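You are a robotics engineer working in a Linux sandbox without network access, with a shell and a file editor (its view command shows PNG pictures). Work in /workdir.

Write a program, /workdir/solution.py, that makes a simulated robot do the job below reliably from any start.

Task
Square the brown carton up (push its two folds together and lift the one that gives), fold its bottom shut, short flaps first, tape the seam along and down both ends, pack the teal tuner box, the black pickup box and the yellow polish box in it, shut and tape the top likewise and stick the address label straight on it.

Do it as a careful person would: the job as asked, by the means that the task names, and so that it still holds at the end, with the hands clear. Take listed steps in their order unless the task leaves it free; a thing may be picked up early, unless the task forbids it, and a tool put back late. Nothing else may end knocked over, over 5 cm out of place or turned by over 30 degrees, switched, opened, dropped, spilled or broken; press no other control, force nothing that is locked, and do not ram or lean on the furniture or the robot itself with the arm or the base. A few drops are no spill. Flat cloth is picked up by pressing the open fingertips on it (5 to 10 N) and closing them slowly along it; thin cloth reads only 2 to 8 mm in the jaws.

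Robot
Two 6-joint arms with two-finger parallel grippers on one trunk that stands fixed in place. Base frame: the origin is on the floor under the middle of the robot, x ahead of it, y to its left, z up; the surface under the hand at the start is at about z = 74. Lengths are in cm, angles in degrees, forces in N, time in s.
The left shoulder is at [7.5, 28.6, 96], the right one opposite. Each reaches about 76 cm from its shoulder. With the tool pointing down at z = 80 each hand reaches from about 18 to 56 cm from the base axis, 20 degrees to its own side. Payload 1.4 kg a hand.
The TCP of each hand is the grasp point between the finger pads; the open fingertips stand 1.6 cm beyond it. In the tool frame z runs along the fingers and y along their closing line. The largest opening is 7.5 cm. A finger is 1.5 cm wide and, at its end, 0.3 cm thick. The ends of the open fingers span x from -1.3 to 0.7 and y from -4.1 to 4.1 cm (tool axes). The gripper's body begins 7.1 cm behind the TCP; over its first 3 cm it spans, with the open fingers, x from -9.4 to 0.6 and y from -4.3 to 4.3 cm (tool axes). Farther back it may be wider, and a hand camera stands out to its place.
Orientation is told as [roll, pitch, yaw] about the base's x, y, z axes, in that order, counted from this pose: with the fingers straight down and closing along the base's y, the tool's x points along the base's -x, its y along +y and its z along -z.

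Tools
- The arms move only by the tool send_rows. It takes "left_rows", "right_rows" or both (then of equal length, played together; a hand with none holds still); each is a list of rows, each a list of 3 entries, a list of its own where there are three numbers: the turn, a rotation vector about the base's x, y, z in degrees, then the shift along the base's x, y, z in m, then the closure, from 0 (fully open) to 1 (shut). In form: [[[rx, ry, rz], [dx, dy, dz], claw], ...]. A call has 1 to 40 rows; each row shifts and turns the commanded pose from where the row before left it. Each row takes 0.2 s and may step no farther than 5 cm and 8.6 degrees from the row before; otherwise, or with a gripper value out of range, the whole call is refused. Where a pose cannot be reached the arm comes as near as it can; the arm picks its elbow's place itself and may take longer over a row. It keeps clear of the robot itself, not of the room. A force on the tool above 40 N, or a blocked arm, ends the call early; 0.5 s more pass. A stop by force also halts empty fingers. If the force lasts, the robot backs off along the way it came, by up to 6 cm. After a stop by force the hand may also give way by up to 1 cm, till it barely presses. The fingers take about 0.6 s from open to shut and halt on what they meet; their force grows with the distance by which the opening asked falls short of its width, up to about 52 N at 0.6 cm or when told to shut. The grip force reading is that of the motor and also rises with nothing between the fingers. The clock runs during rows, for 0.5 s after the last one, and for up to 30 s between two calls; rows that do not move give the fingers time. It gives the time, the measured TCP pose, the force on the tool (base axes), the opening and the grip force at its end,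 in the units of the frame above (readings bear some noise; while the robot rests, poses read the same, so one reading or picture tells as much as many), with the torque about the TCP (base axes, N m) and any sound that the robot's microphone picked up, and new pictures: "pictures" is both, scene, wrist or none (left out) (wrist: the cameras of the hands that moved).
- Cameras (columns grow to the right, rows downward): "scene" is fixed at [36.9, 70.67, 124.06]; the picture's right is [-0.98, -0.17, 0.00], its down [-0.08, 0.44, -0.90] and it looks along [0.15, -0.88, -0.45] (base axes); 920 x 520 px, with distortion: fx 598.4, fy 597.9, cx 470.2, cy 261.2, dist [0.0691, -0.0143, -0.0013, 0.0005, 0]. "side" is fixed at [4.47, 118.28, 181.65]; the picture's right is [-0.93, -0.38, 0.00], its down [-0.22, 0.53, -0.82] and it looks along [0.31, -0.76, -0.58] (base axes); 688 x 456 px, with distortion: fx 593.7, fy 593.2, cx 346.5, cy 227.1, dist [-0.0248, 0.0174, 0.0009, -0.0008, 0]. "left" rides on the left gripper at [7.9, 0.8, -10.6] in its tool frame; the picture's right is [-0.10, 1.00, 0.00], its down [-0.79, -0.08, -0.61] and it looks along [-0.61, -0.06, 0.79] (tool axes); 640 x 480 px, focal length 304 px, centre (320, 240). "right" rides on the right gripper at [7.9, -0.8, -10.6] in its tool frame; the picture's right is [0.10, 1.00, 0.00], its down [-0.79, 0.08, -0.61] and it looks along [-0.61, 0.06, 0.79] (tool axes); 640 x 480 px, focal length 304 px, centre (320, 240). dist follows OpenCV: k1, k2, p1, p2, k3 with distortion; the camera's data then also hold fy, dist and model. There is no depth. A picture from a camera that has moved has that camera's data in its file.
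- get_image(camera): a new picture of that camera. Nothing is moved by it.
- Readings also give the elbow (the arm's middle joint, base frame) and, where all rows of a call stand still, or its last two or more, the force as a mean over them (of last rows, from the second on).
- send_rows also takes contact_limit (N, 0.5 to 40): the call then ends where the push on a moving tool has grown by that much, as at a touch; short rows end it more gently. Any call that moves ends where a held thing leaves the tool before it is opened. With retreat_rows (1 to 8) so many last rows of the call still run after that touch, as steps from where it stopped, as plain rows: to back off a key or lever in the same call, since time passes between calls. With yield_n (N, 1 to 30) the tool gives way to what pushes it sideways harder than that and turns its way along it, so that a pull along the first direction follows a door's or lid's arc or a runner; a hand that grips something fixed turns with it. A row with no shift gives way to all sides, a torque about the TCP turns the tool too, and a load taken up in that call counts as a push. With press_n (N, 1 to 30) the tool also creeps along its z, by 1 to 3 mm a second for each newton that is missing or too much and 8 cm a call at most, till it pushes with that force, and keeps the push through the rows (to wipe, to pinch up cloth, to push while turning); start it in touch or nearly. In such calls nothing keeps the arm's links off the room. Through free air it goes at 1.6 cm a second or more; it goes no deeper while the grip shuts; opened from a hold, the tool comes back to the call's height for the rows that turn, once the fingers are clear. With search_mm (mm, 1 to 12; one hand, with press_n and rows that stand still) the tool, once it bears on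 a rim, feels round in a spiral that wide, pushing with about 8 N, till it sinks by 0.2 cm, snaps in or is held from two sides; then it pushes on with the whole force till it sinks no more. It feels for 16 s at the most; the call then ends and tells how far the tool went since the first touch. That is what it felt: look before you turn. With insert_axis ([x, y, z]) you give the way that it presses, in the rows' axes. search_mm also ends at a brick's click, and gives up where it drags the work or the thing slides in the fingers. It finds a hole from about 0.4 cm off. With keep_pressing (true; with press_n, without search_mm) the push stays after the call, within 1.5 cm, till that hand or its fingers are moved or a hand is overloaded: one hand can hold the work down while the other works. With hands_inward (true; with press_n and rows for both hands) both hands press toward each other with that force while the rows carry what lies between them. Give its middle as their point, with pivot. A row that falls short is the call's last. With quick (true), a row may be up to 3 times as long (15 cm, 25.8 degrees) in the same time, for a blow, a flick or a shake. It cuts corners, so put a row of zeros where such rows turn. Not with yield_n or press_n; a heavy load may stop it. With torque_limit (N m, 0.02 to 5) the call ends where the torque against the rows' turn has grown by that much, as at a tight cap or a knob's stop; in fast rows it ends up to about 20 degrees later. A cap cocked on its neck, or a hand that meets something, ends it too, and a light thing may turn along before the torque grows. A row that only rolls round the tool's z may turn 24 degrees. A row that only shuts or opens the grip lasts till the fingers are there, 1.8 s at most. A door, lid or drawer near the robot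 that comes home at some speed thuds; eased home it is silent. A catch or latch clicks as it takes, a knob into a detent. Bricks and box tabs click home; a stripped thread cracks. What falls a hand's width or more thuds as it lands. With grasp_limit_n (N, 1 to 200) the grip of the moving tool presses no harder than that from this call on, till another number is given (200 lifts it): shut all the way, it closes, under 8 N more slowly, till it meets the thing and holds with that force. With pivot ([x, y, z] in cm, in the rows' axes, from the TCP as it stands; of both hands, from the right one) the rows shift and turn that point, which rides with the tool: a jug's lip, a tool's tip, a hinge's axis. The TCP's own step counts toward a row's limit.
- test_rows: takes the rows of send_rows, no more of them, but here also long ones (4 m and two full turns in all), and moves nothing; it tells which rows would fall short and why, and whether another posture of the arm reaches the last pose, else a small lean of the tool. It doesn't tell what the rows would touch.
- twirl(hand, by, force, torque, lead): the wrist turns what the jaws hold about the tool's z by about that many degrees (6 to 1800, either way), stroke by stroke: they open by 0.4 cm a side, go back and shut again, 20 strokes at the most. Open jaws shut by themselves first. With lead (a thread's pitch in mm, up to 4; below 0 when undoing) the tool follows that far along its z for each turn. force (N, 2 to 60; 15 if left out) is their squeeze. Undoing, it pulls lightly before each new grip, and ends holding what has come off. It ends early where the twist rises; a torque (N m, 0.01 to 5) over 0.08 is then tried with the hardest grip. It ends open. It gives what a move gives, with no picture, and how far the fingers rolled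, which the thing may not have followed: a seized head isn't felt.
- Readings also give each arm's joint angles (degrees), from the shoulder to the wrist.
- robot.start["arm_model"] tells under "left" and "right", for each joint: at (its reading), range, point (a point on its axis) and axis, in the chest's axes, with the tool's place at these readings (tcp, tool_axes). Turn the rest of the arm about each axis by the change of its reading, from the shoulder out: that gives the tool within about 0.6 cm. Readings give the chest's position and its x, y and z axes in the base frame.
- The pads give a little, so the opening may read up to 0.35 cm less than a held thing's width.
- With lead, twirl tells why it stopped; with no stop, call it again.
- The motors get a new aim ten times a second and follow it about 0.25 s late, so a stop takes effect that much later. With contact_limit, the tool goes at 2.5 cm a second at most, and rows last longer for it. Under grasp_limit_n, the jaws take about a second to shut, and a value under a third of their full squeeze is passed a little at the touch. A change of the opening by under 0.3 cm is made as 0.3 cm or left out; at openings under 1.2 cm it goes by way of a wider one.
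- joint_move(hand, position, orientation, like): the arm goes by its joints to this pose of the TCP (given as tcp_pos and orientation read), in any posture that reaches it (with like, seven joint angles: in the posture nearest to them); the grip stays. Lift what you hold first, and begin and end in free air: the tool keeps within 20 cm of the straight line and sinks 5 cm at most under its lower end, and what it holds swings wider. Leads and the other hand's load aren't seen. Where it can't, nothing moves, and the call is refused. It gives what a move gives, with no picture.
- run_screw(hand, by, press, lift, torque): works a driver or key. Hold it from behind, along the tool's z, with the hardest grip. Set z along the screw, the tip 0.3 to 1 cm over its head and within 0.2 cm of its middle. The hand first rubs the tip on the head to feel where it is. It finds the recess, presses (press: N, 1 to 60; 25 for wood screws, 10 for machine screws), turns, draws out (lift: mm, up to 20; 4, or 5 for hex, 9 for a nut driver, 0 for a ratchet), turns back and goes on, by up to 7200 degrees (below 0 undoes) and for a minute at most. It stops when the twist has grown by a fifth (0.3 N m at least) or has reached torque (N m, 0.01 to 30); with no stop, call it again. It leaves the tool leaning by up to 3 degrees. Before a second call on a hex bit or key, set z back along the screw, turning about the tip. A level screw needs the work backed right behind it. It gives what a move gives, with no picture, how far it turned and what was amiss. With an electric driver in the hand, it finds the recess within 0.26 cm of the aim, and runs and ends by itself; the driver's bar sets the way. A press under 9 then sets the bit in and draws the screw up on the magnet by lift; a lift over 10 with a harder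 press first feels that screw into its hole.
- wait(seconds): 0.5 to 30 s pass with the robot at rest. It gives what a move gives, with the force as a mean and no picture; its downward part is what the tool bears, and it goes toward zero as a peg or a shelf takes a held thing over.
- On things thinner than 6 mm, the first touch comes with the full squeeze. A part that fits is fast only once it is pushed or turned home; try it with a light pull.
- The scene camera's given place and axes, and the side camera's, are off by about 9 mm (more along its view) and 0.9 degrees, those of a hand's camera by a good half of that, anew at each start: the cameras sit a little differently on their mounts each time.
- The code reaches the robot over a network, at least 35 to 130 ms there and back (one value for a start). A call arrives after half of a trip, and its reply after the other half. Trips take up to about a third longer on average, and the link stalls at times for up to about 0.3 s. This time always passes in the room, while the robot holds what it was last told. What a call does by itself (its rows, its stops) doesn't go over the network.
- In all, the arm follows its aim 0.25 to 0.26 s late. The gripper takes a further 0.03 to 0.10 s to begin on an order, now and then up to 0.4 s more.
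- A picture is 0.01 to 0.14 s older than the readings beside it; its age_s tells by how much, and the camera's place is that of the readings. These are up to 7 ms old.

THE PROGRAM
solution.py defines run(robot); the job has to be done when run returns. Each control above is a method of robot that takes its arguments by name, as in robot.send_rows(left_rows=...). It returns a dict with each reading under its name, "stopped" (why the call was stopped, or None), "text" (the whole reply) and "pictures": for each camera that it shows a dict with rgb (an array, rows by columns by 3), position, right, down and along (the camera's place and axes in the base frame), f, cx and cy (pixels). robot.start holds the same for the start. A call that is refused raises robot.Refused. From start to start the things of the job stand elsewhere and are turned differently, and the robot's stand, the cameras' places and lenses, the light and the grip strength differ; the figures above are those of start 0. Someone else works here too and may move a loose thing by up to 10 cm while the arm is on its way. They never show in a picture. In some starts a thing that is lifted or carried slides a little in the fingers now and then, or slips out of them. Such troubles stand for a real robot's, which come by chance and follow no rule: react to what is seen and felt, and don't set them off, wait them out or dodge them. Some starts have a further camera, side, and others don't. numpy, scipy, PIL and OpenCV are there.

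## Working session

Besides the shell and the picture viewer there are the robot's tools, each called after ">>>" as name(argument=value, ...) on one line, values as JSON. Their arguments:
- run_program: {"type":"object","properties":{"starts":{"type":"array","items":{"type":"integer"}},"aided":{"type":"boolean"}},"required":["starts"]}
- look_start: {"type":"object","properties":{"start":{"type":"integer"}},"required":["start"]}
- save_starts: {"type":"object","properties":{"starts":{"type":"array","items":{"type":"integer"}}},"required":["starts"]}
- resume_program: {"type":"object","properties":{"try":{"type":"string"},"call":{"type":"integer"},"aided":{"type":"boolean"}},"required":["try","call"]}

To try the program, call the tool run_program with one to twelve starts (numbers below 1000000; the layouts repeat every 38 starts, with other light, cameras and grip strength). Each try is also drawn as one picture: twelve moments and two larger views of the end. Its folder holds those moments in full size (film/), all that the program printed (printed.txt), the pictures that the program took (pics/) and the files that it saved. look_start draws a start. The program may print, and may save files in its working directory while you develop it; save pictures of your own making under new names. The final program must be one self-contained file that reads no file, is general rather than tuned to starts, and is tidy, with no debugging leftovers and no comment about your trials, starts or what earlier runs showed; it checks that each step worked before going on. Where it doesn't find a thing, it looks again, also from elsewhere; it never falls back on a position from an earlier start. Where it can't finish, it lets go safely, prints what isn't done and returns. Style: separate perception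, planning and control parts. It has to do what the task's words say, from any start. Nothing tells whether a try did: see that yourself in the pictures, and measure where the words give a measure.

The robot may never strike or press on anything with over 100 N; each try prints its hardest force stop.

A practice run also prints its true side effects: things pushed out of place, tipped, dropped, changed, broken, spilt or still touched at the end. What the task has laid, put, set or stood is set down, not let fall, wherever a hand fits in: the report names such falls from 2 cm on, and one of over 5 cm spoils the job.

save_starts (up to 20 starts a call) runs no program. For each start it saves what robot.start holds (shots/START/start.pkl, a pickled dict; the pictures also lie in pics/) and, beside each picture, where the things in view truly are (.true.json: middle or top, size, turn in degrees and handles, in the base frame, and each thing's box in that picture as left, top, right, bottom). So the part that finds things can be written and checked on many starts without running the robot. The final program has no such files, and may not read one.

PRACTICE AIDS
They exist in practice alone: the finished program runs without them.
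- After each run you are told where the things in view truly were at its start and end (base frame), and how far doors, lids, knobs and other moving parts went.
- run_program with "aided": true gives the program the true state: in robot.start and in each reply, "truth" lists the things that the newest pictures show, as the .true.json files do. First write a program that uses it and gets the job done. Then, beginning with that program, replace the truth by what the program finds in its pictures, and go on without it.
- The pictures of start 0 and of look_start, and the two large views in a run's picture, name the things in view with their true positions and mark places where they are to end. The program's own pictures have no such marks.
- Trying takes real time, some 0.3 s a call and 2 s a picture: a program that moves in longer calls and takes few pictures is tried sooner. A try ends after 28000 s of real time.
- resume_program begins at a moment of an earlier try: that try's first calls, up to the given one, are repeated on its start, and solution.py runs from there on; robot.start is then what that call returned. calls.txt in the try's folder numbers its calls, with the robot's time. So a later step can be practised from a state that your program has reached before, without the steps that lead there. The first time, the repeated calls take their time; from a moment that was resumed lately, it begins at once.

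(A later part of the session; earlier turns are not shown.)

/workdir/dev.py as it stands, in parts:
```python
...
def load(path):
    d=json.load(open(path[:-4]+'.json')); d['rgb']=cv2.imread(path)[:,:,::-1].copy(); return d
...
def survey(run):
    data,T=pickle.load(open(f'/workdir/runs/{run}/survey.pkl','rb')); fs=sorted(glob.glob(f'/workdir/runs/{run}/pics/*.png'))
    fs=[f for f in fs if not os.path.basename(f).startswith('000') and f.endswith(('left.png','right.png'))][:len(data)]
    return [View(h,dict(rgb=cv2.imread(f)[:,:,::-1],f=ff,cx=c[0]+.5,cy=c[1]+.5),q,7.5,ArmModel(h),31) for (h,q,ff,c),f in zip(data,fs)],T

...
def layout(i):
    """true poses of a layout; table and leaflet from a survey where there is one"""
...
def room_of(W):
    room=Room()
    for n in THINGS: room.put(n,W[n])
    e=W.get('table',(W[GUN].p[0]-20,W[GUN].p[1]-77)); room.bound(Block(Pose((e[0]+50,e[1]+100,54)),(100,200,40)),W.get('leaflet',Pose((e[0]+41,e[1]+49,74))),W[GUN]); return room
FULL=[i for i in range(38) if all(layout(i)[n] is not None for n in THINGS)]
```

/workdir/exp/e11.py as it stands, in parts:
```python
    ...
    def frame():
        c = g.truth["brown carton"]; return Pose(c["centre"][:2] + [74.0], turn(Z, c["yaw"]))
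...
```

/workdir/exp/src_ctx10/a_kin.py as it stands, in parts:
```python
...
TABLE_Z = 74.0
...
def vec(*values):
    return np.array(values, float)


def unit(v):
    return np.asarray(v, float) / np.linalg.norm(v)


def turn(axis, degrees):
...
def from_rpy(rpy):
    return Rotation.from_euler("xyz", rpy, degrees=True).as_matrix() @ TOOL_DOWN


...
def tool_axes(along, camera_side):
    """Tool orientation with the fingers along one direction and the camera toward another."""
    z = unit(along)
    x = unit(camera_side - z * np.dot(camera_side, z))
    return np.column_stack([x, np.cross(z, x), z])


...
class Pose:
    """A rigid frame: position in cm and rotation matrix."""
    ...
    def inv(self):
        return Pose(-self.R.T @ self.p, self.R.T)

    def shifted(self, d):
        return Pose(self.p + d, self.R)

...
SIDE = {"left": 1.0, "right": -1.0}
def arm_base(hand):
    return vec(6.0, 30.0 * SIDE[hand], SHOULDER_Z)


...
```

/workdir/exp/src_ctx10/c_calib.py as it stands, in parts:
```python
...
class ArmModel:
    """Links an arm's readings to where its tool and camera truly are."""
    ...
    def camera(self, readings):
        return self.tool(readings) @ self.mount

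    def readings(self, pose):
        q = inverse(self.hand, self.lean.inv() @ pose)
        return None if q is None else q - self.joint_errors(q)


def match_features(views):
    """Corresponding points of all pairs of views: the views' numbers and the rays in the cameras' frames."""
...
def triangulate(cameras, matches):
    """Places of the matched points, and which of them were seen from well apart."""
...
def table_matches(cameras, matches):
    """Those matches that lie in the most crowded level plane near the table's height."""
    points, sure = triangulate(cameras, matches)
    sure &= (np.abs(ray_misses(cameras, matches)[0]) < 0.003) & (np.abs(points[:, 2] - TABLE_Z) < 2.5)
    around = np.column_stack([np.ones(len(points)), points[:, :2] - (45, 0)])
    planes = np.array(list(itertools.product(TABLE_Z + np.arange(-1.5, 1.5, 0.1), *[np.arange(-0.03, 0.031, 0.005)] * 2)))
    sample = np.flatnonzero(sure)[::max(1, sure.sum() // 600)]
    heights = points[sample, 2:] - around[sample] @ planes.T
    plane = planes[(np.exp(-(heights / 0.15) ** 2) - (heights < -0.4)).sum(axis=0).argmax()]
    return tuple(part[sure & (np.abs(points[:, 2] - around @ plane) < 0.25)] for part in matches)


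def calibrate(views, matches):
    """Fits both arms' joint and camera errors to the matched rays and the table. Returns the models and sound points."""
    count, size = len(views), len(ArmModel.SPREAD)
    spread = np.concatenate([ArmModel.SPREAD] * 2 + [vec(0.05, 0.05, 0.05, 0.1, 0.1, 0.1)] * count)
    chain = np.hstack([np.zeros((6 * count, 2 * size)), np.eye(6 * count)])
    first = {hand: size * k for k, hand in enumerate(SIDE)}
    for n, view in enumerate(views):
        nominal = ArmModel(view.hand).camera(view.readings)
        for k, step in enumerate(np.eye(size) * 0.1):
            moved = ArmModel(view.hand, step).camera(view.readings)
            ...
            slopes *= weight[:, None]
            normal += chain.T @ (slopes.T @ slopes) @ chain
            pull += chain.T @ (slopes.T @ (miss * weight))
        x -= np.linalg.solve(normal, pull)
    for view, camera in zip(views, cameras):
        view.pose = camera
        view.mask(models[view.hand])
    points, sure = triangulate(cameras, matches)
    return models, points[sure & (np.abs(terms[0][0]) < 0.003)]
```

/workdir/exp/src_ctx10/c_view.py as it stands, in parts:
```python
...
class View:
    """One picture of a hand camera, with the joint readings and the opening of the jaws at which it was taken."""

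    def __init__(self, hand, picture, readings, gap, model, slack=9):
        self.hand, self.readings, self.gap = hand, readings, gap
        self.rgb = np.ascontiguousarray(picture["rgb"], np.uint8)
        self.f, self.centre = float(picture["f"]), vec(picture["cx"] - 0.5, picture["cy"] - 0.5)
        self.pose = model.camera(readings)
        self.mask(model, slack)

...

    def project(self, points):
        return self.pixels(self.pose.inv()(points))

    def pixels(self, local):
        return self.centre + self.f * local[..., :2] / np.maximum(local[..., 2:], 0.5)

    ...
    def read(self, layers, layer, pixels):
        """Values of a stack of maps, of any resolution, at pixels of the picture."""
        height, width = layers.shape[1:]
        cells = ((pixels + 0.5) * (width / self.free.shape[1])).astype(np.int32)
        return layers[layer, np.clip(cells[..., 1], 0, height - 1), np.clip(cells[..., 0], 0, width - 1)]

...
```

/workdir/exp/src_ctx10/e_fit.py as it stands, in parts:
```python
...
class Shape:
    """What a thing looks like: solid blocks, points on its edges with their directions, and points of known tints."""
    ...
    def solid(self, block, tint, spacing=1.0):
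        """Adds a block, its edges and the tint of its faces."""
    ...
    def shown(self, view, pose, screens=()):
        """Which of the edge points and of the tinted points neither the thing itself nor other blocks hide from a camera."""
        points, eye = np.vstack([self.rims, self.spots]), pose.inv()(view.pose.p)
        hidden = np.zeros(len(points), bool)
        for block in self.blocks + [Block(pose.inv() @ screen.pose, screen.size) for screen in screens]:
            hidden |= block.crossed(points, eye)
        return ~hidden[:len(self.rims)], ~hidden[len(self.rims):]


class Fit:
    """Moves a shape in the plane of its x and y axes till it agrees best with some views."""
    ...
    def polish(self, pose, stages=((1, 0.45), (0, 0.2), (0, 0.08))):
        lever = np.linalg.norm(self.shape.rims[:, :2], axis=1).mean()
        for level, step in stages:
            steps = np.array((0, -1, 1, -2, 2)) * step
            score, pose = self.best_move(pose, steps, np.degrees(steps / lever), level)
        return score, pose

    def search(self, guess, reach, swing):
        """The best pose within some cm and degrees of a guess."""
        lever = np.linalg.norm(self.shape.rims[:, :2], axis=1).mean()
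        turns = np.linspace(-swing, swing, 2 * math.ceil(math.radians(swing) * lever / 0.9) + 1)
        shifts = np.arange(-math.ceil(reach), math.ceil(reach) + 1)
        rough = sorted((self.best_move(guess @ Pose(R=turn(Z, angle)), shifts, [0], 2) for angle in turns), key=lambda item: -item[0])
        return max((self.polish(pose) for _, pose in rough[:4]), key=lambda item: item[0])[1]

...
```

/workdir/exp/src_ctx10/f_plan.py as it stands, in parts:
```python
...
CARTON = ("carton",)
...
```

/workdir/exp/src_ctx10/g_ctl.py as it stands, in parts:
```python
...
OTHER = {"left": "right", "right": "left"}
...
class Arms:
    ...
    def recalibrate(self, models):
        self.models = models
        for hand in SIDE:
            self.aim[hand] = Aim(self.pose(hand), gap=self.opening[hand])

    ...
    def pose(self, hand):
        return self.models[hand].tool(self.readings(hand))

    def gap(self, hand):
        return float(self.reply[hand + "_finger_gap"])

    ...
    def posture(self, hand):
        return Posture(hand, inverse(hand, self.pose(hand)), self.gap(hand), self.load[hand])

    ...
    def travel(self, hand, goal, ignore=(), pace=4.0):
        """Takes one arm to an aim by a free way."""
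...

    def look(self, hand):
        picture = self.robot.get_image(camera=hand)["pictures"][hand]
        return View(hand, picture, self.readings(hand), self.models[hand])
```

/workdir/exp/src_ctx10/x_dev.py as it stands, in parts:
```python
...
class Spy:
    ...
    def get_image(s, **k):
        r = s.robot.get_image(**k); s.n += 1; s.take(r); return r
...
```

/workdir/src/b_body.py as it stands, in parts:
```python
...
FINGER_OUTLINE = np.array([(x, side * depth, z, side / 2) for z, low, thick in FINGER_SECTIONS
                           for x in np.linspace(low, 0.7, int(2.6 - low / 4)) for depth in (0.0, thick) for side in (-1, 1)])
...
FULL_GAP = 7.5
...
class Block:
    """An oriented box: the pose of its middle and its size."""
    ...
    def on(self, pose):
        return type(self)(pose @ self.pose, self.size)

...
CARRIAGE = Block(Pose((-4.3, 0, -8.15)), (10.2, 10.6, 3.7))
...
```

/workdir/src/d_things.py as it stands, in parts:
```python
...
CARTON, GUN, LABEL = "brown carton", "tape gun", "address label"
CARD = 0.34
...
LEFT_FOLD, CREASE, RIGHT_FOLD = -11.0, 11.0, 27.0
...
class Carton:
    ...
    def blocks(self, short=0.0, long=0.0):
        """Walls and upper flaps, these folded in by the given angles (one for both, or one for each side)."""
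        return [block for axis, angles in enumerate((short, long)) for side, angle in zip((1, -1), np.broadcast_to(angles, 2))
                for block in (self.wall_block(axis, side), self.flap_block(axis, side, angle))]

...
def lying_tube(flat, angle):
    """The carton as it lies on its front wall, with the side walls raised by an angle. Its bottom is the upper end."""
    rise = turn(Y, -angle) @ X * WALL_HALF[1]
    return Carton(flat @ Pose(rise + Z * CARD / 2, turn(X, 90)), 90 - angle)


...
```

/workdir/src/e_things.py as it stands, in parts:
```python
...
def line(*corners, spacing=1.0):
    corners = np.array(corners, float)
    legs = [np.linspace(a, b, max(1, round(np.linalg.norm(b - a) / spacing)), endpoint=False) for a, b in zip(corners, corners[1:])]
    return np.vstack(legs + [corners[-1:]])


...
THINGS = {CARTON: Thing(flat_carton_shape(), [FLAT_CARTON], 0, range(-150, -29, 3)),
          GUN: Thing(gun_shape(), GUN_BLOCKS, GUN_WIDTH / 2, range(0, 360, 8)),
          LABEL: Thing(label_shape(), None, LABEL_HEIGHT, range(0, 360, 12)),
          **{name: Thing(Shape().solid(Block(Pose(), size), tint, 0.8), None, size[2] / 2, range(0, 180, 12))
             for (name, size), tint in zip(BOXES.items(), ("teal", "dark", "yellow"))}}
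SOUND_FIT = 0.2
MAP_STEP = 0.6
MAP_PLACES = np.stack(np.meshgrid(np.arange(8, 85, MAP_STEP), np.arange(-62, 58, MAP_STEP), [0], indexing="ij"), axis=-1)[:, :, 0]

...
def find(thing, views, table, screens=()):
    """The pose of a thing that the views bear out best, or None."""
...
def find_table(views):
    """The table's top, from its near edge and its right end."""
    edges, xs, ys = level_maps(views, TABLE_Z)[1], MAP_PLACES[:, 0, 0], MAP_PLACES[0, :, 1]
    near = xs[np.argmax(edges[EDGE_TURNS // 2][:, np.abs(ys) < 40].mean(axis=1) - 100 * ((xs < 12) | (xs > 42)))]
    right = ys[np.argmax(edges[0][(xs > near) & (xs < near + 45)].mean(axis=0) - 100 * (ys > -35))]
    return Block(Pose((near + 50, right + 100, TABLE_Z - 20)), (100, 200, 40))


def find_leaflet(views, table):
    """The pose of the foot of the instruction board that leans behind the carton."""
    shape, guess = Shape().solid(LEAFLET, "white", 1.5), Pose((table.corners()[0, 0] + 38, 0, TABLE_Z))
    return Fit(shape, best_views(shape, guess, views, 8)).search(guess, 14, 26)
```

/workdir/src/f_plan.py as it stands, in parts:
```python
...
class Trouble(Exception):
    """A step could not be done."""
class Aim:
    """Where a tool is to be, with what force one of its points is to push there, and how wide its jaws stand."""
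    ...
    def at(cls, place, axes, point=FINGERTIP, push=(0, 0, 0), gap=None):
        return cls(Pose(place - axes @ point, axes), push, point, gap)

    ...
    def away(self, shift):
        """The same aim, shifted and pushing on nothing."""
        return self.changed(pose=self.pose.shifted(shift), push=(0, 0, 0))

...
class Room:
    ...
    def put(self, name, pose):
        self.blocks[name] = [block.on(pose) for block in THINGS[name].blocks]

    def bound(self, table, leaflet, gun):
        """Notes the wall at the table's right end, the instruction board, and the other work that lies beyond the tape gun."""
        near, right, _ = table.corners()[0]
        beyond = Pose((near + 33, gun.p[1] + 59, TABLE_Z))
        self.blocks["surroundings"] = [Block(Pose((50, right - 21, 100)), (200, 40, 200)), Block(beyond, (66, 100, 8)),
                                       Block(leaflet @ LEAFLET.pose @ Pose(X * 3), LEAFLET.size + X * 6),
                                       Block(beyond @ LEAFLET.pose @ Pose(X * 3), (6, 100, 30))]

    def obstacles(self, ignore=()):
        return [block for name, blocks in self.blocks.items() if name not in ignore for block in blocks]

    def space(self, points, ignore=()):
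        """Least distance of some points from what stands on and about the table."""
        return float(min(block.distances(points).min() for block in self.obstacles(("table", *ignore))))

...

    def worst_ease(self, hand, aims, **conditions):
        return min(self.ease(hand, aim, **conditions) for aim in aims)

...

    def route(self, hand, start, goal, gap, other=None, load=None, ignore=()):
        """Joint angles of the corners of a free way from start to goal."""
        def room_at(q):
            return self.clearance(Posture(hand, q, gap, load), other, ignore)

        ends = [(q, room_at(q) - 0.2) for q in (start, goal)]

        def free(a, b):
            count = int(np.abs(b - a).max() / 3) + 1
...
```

```bash
cd /workdir && python3 - <<'E'
s=open('/workdir/src/f_plan.py').read()
a=s.index('    def worst_ease('); b=s.index('    def route(')
s=s[:a]+'''    def rank(self, hand, options, others=None, load=None, ignore=(), touched=None, least=0.8, enough=4.0):
        """Of options (penalty, aims in a list or in named stages) the one that the arm takes with most ease: that ease and its aims."""
        best, chosen = -math.inf, (-math.inf, None)
        for penalty, stages in options:
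            worst, aims = enough, sum(stages.values(), []) if isinstance(stages, dict) else stages
            for k in sorted(range(len(aims)), key=lambda k: -abs(2 * k - len(aims))):
                if worst - penalty <= best or worst < least:
                    break
                other = others[k] if isinstance(others, list) else others
                worst = min(worst, self.ease(hand, aims[k], other, load, ignore, touched[k] if touched else ()))
            if worst - penalty > best and worst >= least:
                best, chosen = worst - penalty, (worst, stages)
        return chosen

    def choose(self, hand, options, *others, **conditions):
        aims = self.rank(hand, options, *others, **conditions)[1]
        if aims is None:
            raise Trouble(f"the {hand} hand has no room to work")
        return aims

'''+s[b:]
open('/workdir/src/f_plan.py','w').write(s)
E
cat > src/f2_asquare.py <<'E'


# ---------------------------------------------------------------- planning: squaring the carton

SHORT_WALL = RIGHT_FOLD - CREASE
TIP_HEIGHTS = (0.9, 1.15, 0.65, 1.0)
OVERBENT = 135
CLEAR_OF_ROBOT = 17.5


def stop_stages(found, flat, slide, offset, tilt):
    """The shut left hand's aims: leaning outward, its tip backs the left fold and later shoves the carton along."""
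    def aim(x, z, lean=30, ahead=0, down=0, share=0.0, frame=flat):
        axes = frame.R @ turn(X, tilt) @ turn(Y, -lean) @ tool_axes(-Z, -Y)
        corner = vec(-0.3 + np.sign(tilt), 0, 1.6)
        return Aim.at(frame(LEFT_FOLD + slide * share + x, offset, z), axes, corner, frame.R @ vec(ahead, 0, -down), 0.0)

    backing = aim(-0.3, 0, down=7)
    return {"above": [aim(-1.2, 8, frame=found)], "beside": [aim(-0.9, 0.45, frame=found)],
            "drag": [aim(-0.3, 0.35, ahead=ahead, frame=frame) for ahead, frame in ((0, found), (3, found), (3, flat), (0, flat))],
            "squeeze": [aim(-0.3, 0.35), backing], "pop": [backing],
            "raise": [backing, backing, aim(-0.3, 1.3, 33, 8), aim(-0.3, 1.3, 35, 8, share=0.36), aim(-0.3, 1.3, 39, 8, share=0.72),
                      aim(-0.3, 1.0, 43, 8, share=1), aim(-0.3, 0.7, 43, 8, share=1)],
            "leave": [aim(-2, 2.5, 45, share=1), aim(-8, 9, 40, share=1), aim(-14, 17, 30, share=1)]}


def lift_stages(found, flat, slide, offset, tilt, tip):
    """The open right hand's aims: the tip of its outer finger squeezes and lifts the right fold, then both fingers bend it over."""
    def aim(x, z, lean=18, squeeze=0, down=0, share=0.0, pitch=0.0, deep=0.0, frame=flat):
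        axes = frame.R @ turn(X, tilt + pitch * max(0, 25 - tilt)) @ turn(Y, lean) @ tool_axes(-Z, -Y)
        corner = vec(0.7 if tilt or pitch else -0.3, -FULL_GAP / 2, 1.6 - deep)
        push = unit(vec(LEFT_FOLD - x, 0, -z)) * squeeze - Z * down
        return Aim.at(frame(x + slide * share, offset, z), axes, corner, frame.R @ push, FULL_GAP)

    def arc(angle, lean, squeeze=0, down=0, share=1.0, pitch=1.0, deep=0.0):
        x, _, z = vec(CREASE + 0.1, 0, CARD) + turn(Y, -angle) @ X * SHORT_WALL
        return aim(x, z, lean, squeeze, down, share, pitch, deep)

    beside = aim(RIGHT_FOLD + 0.6, tip, frame=found)
    return {"above": [beside.away(Z * 7)], "beside": [beside],
            "drag": [aim(RIGHT_FOLD, tip, 18, squeeze, frame=frame) for squeeze, frame in ((0, found), (3, found), (3, flat), (0, flat))],
            "squeeze": [aim(RIGHT_FOLD + 0.3, tip)] * 2 + [aim(RIGHT_FOLD, tip), aim(RIGHT_FOLD, tip, 18, 8)],
            "pop": [aim(RIGHT_FOLD, tip + 2.5, 18, squeeze) for squeeze in (10, 18, 26)]
            + [arc(22, 18, 18, 0, 0, 0, 0.3), arc(34, 18, 12, 0, 0, 0, 0.4)],
            "raise": [arc(48, 18, 6, 0, 0, 0, 0.45), arc(62, 18, 3, 0, 0, 0, 0.5), arc(62, 17, 9, 0, 0, 0.3, 0.2),
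                      arc(72, 15, 9, 0, 0.36, 0.6, 0.2), arc(86, 12, 9, 0, 0.72, 0.9, 0.2), arc(100, 8, 9, deep=0.2), arc(102, -4, 9, 8)],
            "leave": [arc(102, -4, 4, 10)],
            "bend": [arc(angle, -4, 0, 10) for angle in (112, 125, 135, 142)] + [arc(angle, -4, 0, 6) for angle in (130, 115, 100, 90)],
            "release": [arc(90, -4).away(flat.R @ vec(0.7, 0, 5))]}


def plan_squaring(room, found, tip):
    """Both hands' aims for each stage of squaring, and the frame of the front wall afterwards."""
    grips = sorted((abs(offset) / 12 + abs(tilt - 12) / 80, offset, tilt) for offset in (0, -2, 2, -3.6, 3.6) for tilt in (0, 12, 24, 36))
    conditions = dict(ignore=(CARTON, "table"), least=-1.0, enough=1.2)
    best, plan = -math.inf, None
    for slide, aside in itertools.product(sorted(range(6, 15, 2), key=lambda slide: abs(found(slide, 0, 0)[1] - 1)), (0, 1.5)):
        tube = lying_tube(found @ Pose(X * slide), OVERBENT).blocks()
        corners = np.vstack([line(*block.corners()[[0, 3, 7, 4, 0]]) for block in tube])
        drag = found.R[:, 0] * aside + X * max(0, CLEAR_OF_ROBOT - corners[corners[:, 2] > TABLE_Z + 8, 0].min())
        flat = found.shifted(drag)
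        left = room.rank("left", ((cost, stop_stages(found, flat, slide, *grip)) for cost, *grip in grips), **conditions)
        right = room.rank("right", ((cost, lift_stages(found, flat, slide, *grip, tip)) for cost, *grip in grips), **conditions)
        ease = min(left[0], right[0], room.space(corners + drag, [CARTON]) - 0.3) - aside / 3
        if ease > best + 0.15:
            best, plan = ease, ({"left": left[1], "right": right[1]}, flat @ Pose(X * slide))
        if best > 0.5:
            break
    if best < -1.2:
        raise Trouble("there is no room to square the carton")
    return plan
E
cat > /tmp/s1.py <<'E'
exec(open('/workdir/dev.py').read()); import time
for i in FULL:
    W=layout(i); room=room_of(W); C=W[CARTON]; t=time.time()
    try: S,after=plan_squaring(room,C,.9)
    except Trouble as e: print(i,e); continue
    o=[]
    for h in SIDE:
        a=S[h]['beside'][0]; e={n:min(room.ease(h,a,ignore=(CARTON,'table')) for a in A) for n,A in S[h].items()}; n=min(e,key=e.get); z=C.R.T@a.pose.R[:,2]
        o.append(f"{h[0]} off {C.inv()(a.place)[1]:.1f} tilt {np.degrees(np.arctan2(z[1],-z[2])):.0f} {n} {e[n]:.1f}")
    print(i,'slide',C.inv()(after.p)[:2].round(1),after.p[:2].round(),round(C.yaw),*o,round(time.time()-t,1))
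E
python3 /tmp/s1.py
```

```text
1 slide [6. 0.] [42. -7.] -67 l off 0.0 tilt 12 beside 2.3 r off 0.0 tilt 12 beside 2.7 0.2
2 slide [10.  0.] [48.  2.] -72 l off 0.0 tilt 12 squeeze 1.3 r off 0.0 tilt 12 raise 1.2 0.2
3 slide [12.  0.] [51. -3.] -106 l off -2.0 tilt 24 beside 1.4 r off -2.0 tilt 36 beside 1.3 2.4
6 slide [ 8. -0.] [47.  2.] -83 l off 0.0 tilt 12 squeeze 1.3 r off 0.0 tilt 12 bend 1.4 0.2
7 slide [6. 0.] [46. -6.] -90 l off -2.0 tilt 12 squeeze 1.3 r off 0.0 tilt 12 beside 1.2 0.3
8 slide [6. 0.] [ 48. -10.] -108 l off -3.6 tilt 24 beside 0.8 r off 3.6 tilt 12 squeeze 0.4 3.3
11 slide [8. 0.] [42.  0.] -68 l off 0.0 tilt 12 squeeze 1.9 r off 0.0 tilt 12 beside 3.5 0.2
12 slide [ 6. -0.] [46. -6.] -87 l off -0.0 tilt 12 squeeze 1.3 r off -0.0 tilt 12 beside 3.6 0.2
14 slide [12. -0.] [43.  0.] -115 l off 0.0 tilt 24 beside 0.2 r off -0.0 tilt 36 bend 1.9 2.0
15 slide [10.  0.] [46.  0.] -90 l off -2.0 tilt 12 squeeze 1.3 r off 0.0 tilt 12 bend 1.3 0.2
16 slide [6. 0.] [46. -2.] -88 l off -3.6 tilt 12 squeeze 1.2 r off 0.0 tilt 12 beside 2.3 0.2
21 slide [6.5 4.4] [33. -3.] -83 l off 2.0 tilt 12 squeeze 0.6 r off 0.0 tilt 12 squeeze 1.5 0.3
23 slide [14. -0.] [44.  0.] -108 l off -3.6 tilt 24 squeeze 0.4 r off -3.6 tilt 12 bend 1.6 3.8
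28 slide [6. 0.] [37. -2.] -93 l off -3.6 tilt 24 squeeze 0.8 r off 0.0 tilt 12 beside 1.7 0.4
29 slide [6. 0.] [50. -1.] -54 l off 0.0 tilt 12 squeeze 3.5 r off 0.0 tilt 36 beside 3.1 0.1
30 slide [6. 0.] [44.  2.] -70 l off 0.0 tilt 12 squeeze 3.5 r off 0.0 tilt 12 beside 1.9 0.1
31 slide [6. 0.] [50. -0.] -74 l off 0.0 tilt 12 squeeze 2.3 r off 0.0 tilt 24 beside 1.5 0.2
33 slide [14. -0.] [37.  1.] -91 l off -3.6 tilt 12 beside 1.0 r off 3.6 tilt 12 beside 1.0 0.3
34 slide [6.2 4.6] [32.  2.] -87 l off 3.6 tilt 12 squeeze 2.3 r off 2.0 tilt 12 beside 1.6 0.2
35 slide [6. 0.] [46. -0.] -90 l off -2.0 tilt 12 squeeze 1.3 r off 0.0 tilt 12 beside 1.7 0.2
37 slide [12.  0.] [51. -2.] -106 l off -2.0 tilt 24 squeeze -0.2 r off -2.0 tilt 36 beside 0.9 2.0
```

```bash
cd /workdir && python3 - <<'E'
s=open('/workdir/src/c_view.py').read()
a=s.index('    def __init__(self, hand, picture'); b=s.index('    def project(')
s=s[:a]+'''    def __init__(self, hand, picture, readings, gap, model, balls=(), slack=9):
        self.hand, self.readings, self.gap, self.balls = hand, readings, gap, balls
        self.rgb = np.ascontiguousarray(picture["rgb"], np.uint8)
        self.f, self.centre = float(picture["f"]), vec(picture["cx"] - 0.5, picture["cy"] - 0.5)
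        self.pose = model.camera(readings)
        self.mask(model, slack)

    def mask(self, model, slack=9):
        """Masks the hand itself, with some pixels to spare, and the balls that stand for what else of the robot is in the way."""
        self.free, self.maps = np.ones(self.rgb.shape[:2], np.uint8), {}
        fingers = FINGER_OUTLINE[:, :3] + np.outer(FINGER_OUTLINE[:, 3], Y * self.gap)
        for part in (fingers[FINGER_OUTLINE[:, 3] > 0], fingers[FINGER_OUTLINE[:, 3] < 0], CARRIAGE.corners()):
            cv2.fillPoly(self.free, [cv2.convexHull(self.pixels(model.mount.inv()(part)).astype(np.int32))], 0)
        for *middle, radius in self.balls:
            place = self.pose.inv()(middle)
            if place[2] > max(radius + 1, np.linalg.norm(place) / 2):
                cv2.circle(self.free, tuple(map(int, self.pixels(place))), int(self.f * radius / place[2]), 0, -1)
        self.free = cv2.erode(self.free, np.ones((slack, slack), np.uint8))

'''+s[b:]
open('/workdir/src/c_view.py','w').write(s)
s=open('/workdir/dev.py').read().replace("ArmModel(h),31)","ArmModel(h),(),31)"); open('/workdir/dev.py','w').write(s)
s=open('/workdir/src/g_ctl.py').read()
a=s.index('    def look(self, hand):')
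s=s[:a]+'''    def look(self, hand, slack=9):
        picture = self.robot.get_image(camera=hand)["pictures"][hand]
        in_the_way = np.vstack([self.posture(OTHER[hand]).bulk, self.posture(hand).upper_arm])
        return View(hand, picture, self.readings(hand), self.gap(hand), self.models[hand], in_the_way, slack)
'''
open('/workdir/src/g_ctl.py','w').write(s)
s=open('/workdir/src/e_fit.py').read()
s=s.replace("[Block(pose.inv() @ screen.pose, screen.size) for screen in screens]","[screen.on(pose.inv()) for screen in screens]")
open('/workdir/src/e_fit.py','w').write(s)
s=open('/workdir/src/e_things.py').read()
s+='''

def carton_shape(carton, short=0.0, long=0.0):
    shape = Shape()
    for block in carton.blocks(short, long):
        shape.solid(block, None, 1.5)
    return shape


def fit_carton(build, guess, views, flaps, screens, reach, swing, shears):
    """Fits the carton that build makes for each shear. Returns its level frame, its shear and how well the views bear them out."""
    def fit(shear):
        return Fit(carton_shape(build(shear), *flaps), views, screens)

    _, pose, shear = max(((*fit(shear).polish(fit(shear).search(guess, reach, swing)), shear) for shear in shears), key=lambda item: item[0])
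    for step in (4, 2, 1) if len(shears) > 1 else ():
        _, pose, shear = max(((*fit(near).polish(pose, ((0, 0.25), (0, 0.1))), near) for near in (shear, shear - step, shear + step)),
                             key=lambda item: item[0])
    return pose, shear, fit(shear).agreement(pose)[0]
'''
open('/workdir/src/e_things.py','w').write(s)
E
cat > src/g_eyes.py <<'E'


# ---------------------------------------------------------------- control: looking

SURVEY = ((34, -30, 100, -10, -5, 40), (36, -28, 104, -30, 15, 70), (48, -12, 98, 10, -25, 60), (28, -6, 90, -30, -15, 80),
          (42, -4, 96, 0, -45, 15), (44, -26, 98, 0, -35, -10), (34, -12, 104, 0, -18, 0), (32, -2, 96, 10, -20, -55),
          (34, 0, 108, 20, 10, -65), (36, -24, 90, 30, 15, -90), (32, -28, 106, 20, 0, -90), (42, -22, 106, 10, -20, -40))
UNSEEN = [Block(Pose((60, 0, TABLE_Z + 4)), (200, 200, 10)), Block(Pose((50, -62, 100)), (200, 40, 200)),
          Block(Pose((50, 0, TABLE_Z), turn(Y, 24)) @ Pose((10, 0, 14)), (20, 200, 30))]
SIGHT = unit(vec(0, -0.3, 1))


def mirrored(hand, x, y, z, roll, pitch, yaw, gap=None):
    """An aim that is given for the right hand, for either hand."""
    s = -SIDE[hand]
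    return Aim(Pose((x, s * y, z), from_rpy((s * roll, pitch, s * yaw))), gap=gap)


REST = {hand: mirrored(hand, 30, -32, 104, 0, -20, 0) for hand in SIDE}


def sight_options(hand, mount, target, distance, heading, drop, gap, here):
    """Ways to get a target into the free part of the hand's picture, seen about along a heading and from a height angle."""
    upright = tool_axes(SIGHT, X).T
    for swing, more, roll, back in itertools.product((0, -20, 20, -40, 40, -60, 60), (0, 12, -12, 25), range(-90, 91, 30), (0, 5)):
        way = turn(Z, heading + swing) @ turn(Y, drop + more) @ X
        axes = tool_axes(way, turn(Z, heading + swing) @ Y) @ turn(Z, roll) @ upright
        pose = Pose(target - way * (distance + back), axes) @ mount.inv()
        yield abs(swing) / 50 + abs(more) / 25 + back / 10 + here.gap(pose)[1] / 200, [Aim(pose, gap=gap)]


class Eyes:
    """Takes pictures with the hands' cameras and keeps track of where the things are."""

    def __init__(self, arms):
        self.arms, self.room = arms, arms.room
        self.places, self.table = {}, None

    def survey(self):
        """Looks over the table from many sides, learns the arms' errors from the pictures and finds the things."""
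        arms, views = self.arms, []
        self.room.blocks["surroundings"] = UNSEEN
        for hand in SIDE:
            arms.travel(hand, REST[hand])
        for hand in SIDE:
            for spot in SURVEY:
                arms.travel(hand, mirrored(hand, *spot, FULL_GAP))
                views.append(arms.look(hand, slack=31))
            arms.travel(hand, REST[hand])
        arms.recalibrate(calibrate(views, match_features(views)))
        self.table = find_table(views)
        for name, thing in THINGS.items():
            self.note(name, find(thing, views, self.table) or self.seek(name))
        self.room.bound(self.table, find_leaflet(views, self.table), self.places[GUN])

    def note(self, name, pose):
        self.places[name] = pose
        self.room.put(name, pose)
        return pose

    def forget(self, name):
        self.places.pop(name, None)
        self.room.blocks.pop(name, None)

    def screens(self, *shown):
        return self.room.obstacles(("table", "surroundings", *shown))

    def look_at(self, hand, target, distance, heading=None, drop=52):
        """A view of a place; unless a heading is given, from the hand's own side."""
        arms = self.arms
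        heading = Pose(R=tool_axes(Z, target - arm_base(hand))).yaw if heading is None else heading
        options = sight_options(hand, arms.models[hand].mount, target, distance, heading, drop, arms.opening[hand], arms.pose(hand))
        aims = self.room.choose(hand, sorted(options, key=lambda option: option[0]), arms.posture(OTHER[hand]), arms.load[hand], least=2.0, enough=2.6)
        arms.travel(hand, aims[0])
        return arms.look(hand)

    def seek(self, name):
        """Looks over the whole table for a thing, with whichever hands are free to."""
        views = []
        hands = sorted(SIDE, key=lambda hand: (hand == "left") != (name == GUN))
        for hand in (hand for hand in hands if self.arms.aim[hand].push @ Z > -1):
            for x, y in ((35, 32), (55, 28), (45, 5), (30, 12)):
                try:
                    views.append(self.look_at(hand, vec(x, SIDE[hand] * y, TABLE_Z), 34))
                except Trouble:
                    continue
            self.arms.travel(hand, REST[hand])
            pose = find(THINGS[name], views, self.table, self.screens(name)) if views else None
            if pose:
                return pose
        raise Trouble(f"the {name} is not to be seen")

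    def locate(self, name, views):
        """Where a thing lies now: near where it was, as some views show, or else wherever further looks find it."""
        thing, last = THINGS[name], self.places[name]
        fit = Fit(thing.shape, views, self.screens(name))
        pose = fit.search(last, 1, 5)
        if fit.agreement(pose)[0] > 1.25 * SOUND_FIT:
            return self.note(name, pose)
        hand = views[0].hand
        wider = [self.look_at(hand, last.p, 32, heading) for heading in (None, 60 * SIDE[hand])]
        return self.note(name, find(thing, views + wider, self.table, self.screens(name)) or self.seek(name))

    def stays(self, name, *hands):
        """Whether a thing still lies where it was, as the hands see it from where they are."""
        last, before = self.places[name], [self.arms.aim[hand] for hand in hands]
        shift, spin = last.gap(self.locate(name, [self.arms.look(hand) for hand in hands]))
        return shift < 0.3 and spin < 1.5 and all(aim is self.arms.aim[hand] for aim, hand in zip(before, hands))

    def carton(self, build, guess, flaps=(0, 0), hands=tuple(SIDE), shears=(0, -10, 10)):
        """Looks at the opened carton, which build makes for a shear in a level frame. Returns that frame and the shear."""
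        middle, views = (guess @ build(0).pose).p, []
        for distance, turned, reach, swing in ((36, 0, 3, 10), (42, 45, 12, 40)):
            views += [self.look_at(hand, middle, distance, -SIDE[hand] * (50 - turned)) for hand in hands]
            pose, shear, agreement = fit_carton(build, guess, views, flaps, self.screens(CARTON), reach, swing, shears)
            if agreement > SOUND_CARTON:
                return pose, shear
        raise Trouble("the carton is not as it should be")
E
python3 - <<'E'
s=open('/workdir/src/e_things.py').read()
s=s.replace("SOUND_FIT = 0.2\n","SOUND_FIT = 0.2\nSOUND_CARTON = 0.1\n")
open('/workdir/src/e_things.py','w').write(s)
s=open('/workdir/src/c_calib.py').read()
s=s.replace('''    points, sure = triangulate(cameras, matches)
    return models, points[sure & (np.abs(terms[0][0]) < 0.003)]''','''    return models''').replace(" Returns the models and sound points."," Returns the models.")
open('/workdir/src/c_calib.py','w').write(s)
E
cp /tmp/scan3.py exp/scan3.py; cat /tmp/scan3.py; cat build.sh; cat last.sh
```

```text
exec(open('/workdir/dev.py').read())
def tr(room,f):
    try: r=f(); return r, f"{room.last_ease:4.1f}"
    except Trouble as e: return None, "  --"
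def scan(x,y,h,foot=None,ly=-2.5):
    room=Room(); out=[]
    if foot: room.blocks["leaflet"] = Block(Pose((foot, ly, 74), turn(Y, 25)) @ Pose((2, 0, 13.3)), (4, 42, 26.5))
    for z in (87.2,79.27):
        K=Carton(Pose((x,y,z),turn(Z,h)))
        s,a=tr(room,lambda:plan_short_flaps(room,K)); f,b=tr(room,lambda:plan_far_flap(room,K,span_aim(K,93).posture('left')))
        c="  .."
        if f: _,c=tr(room,lambda:plan_near_flap(room,K,f[5].posture("right")))
        _,d=tr(room,lambda:plan_hold(room,K))
        e=min(room.ease('left',aim,None,gun_load(TAPING_GRASP)) for A in taping_strokes(K).values() for aim in A)
        out.append(f"S{a} F{b} N{c} H{d} T{e:4.1f}")
    L=turn_over_lines(K.pose,K.pose)
    out.append('flip'+''.join(tr(room,lambda:room.choose(hand,clamp_options(hand,L),touched=[[swept_by(l)] for l in L[:1]*3+L+L[-1:]*2]))[1] for hand in SIDE))
    print(x,y,h,foot or '',' | '.join(out),flush=True)
if __name__=='__main__':
  for a in eval(sys.argv[1]): scan(*a)
#!/bin/bash
# build.sh files... -> solution.py
cd /workdir; cat "$@" > solution.py; python3 -m py_compile solution.py
#!/bin/bash
ls -d /workdir/runs/*/ | sort | tail -1
```

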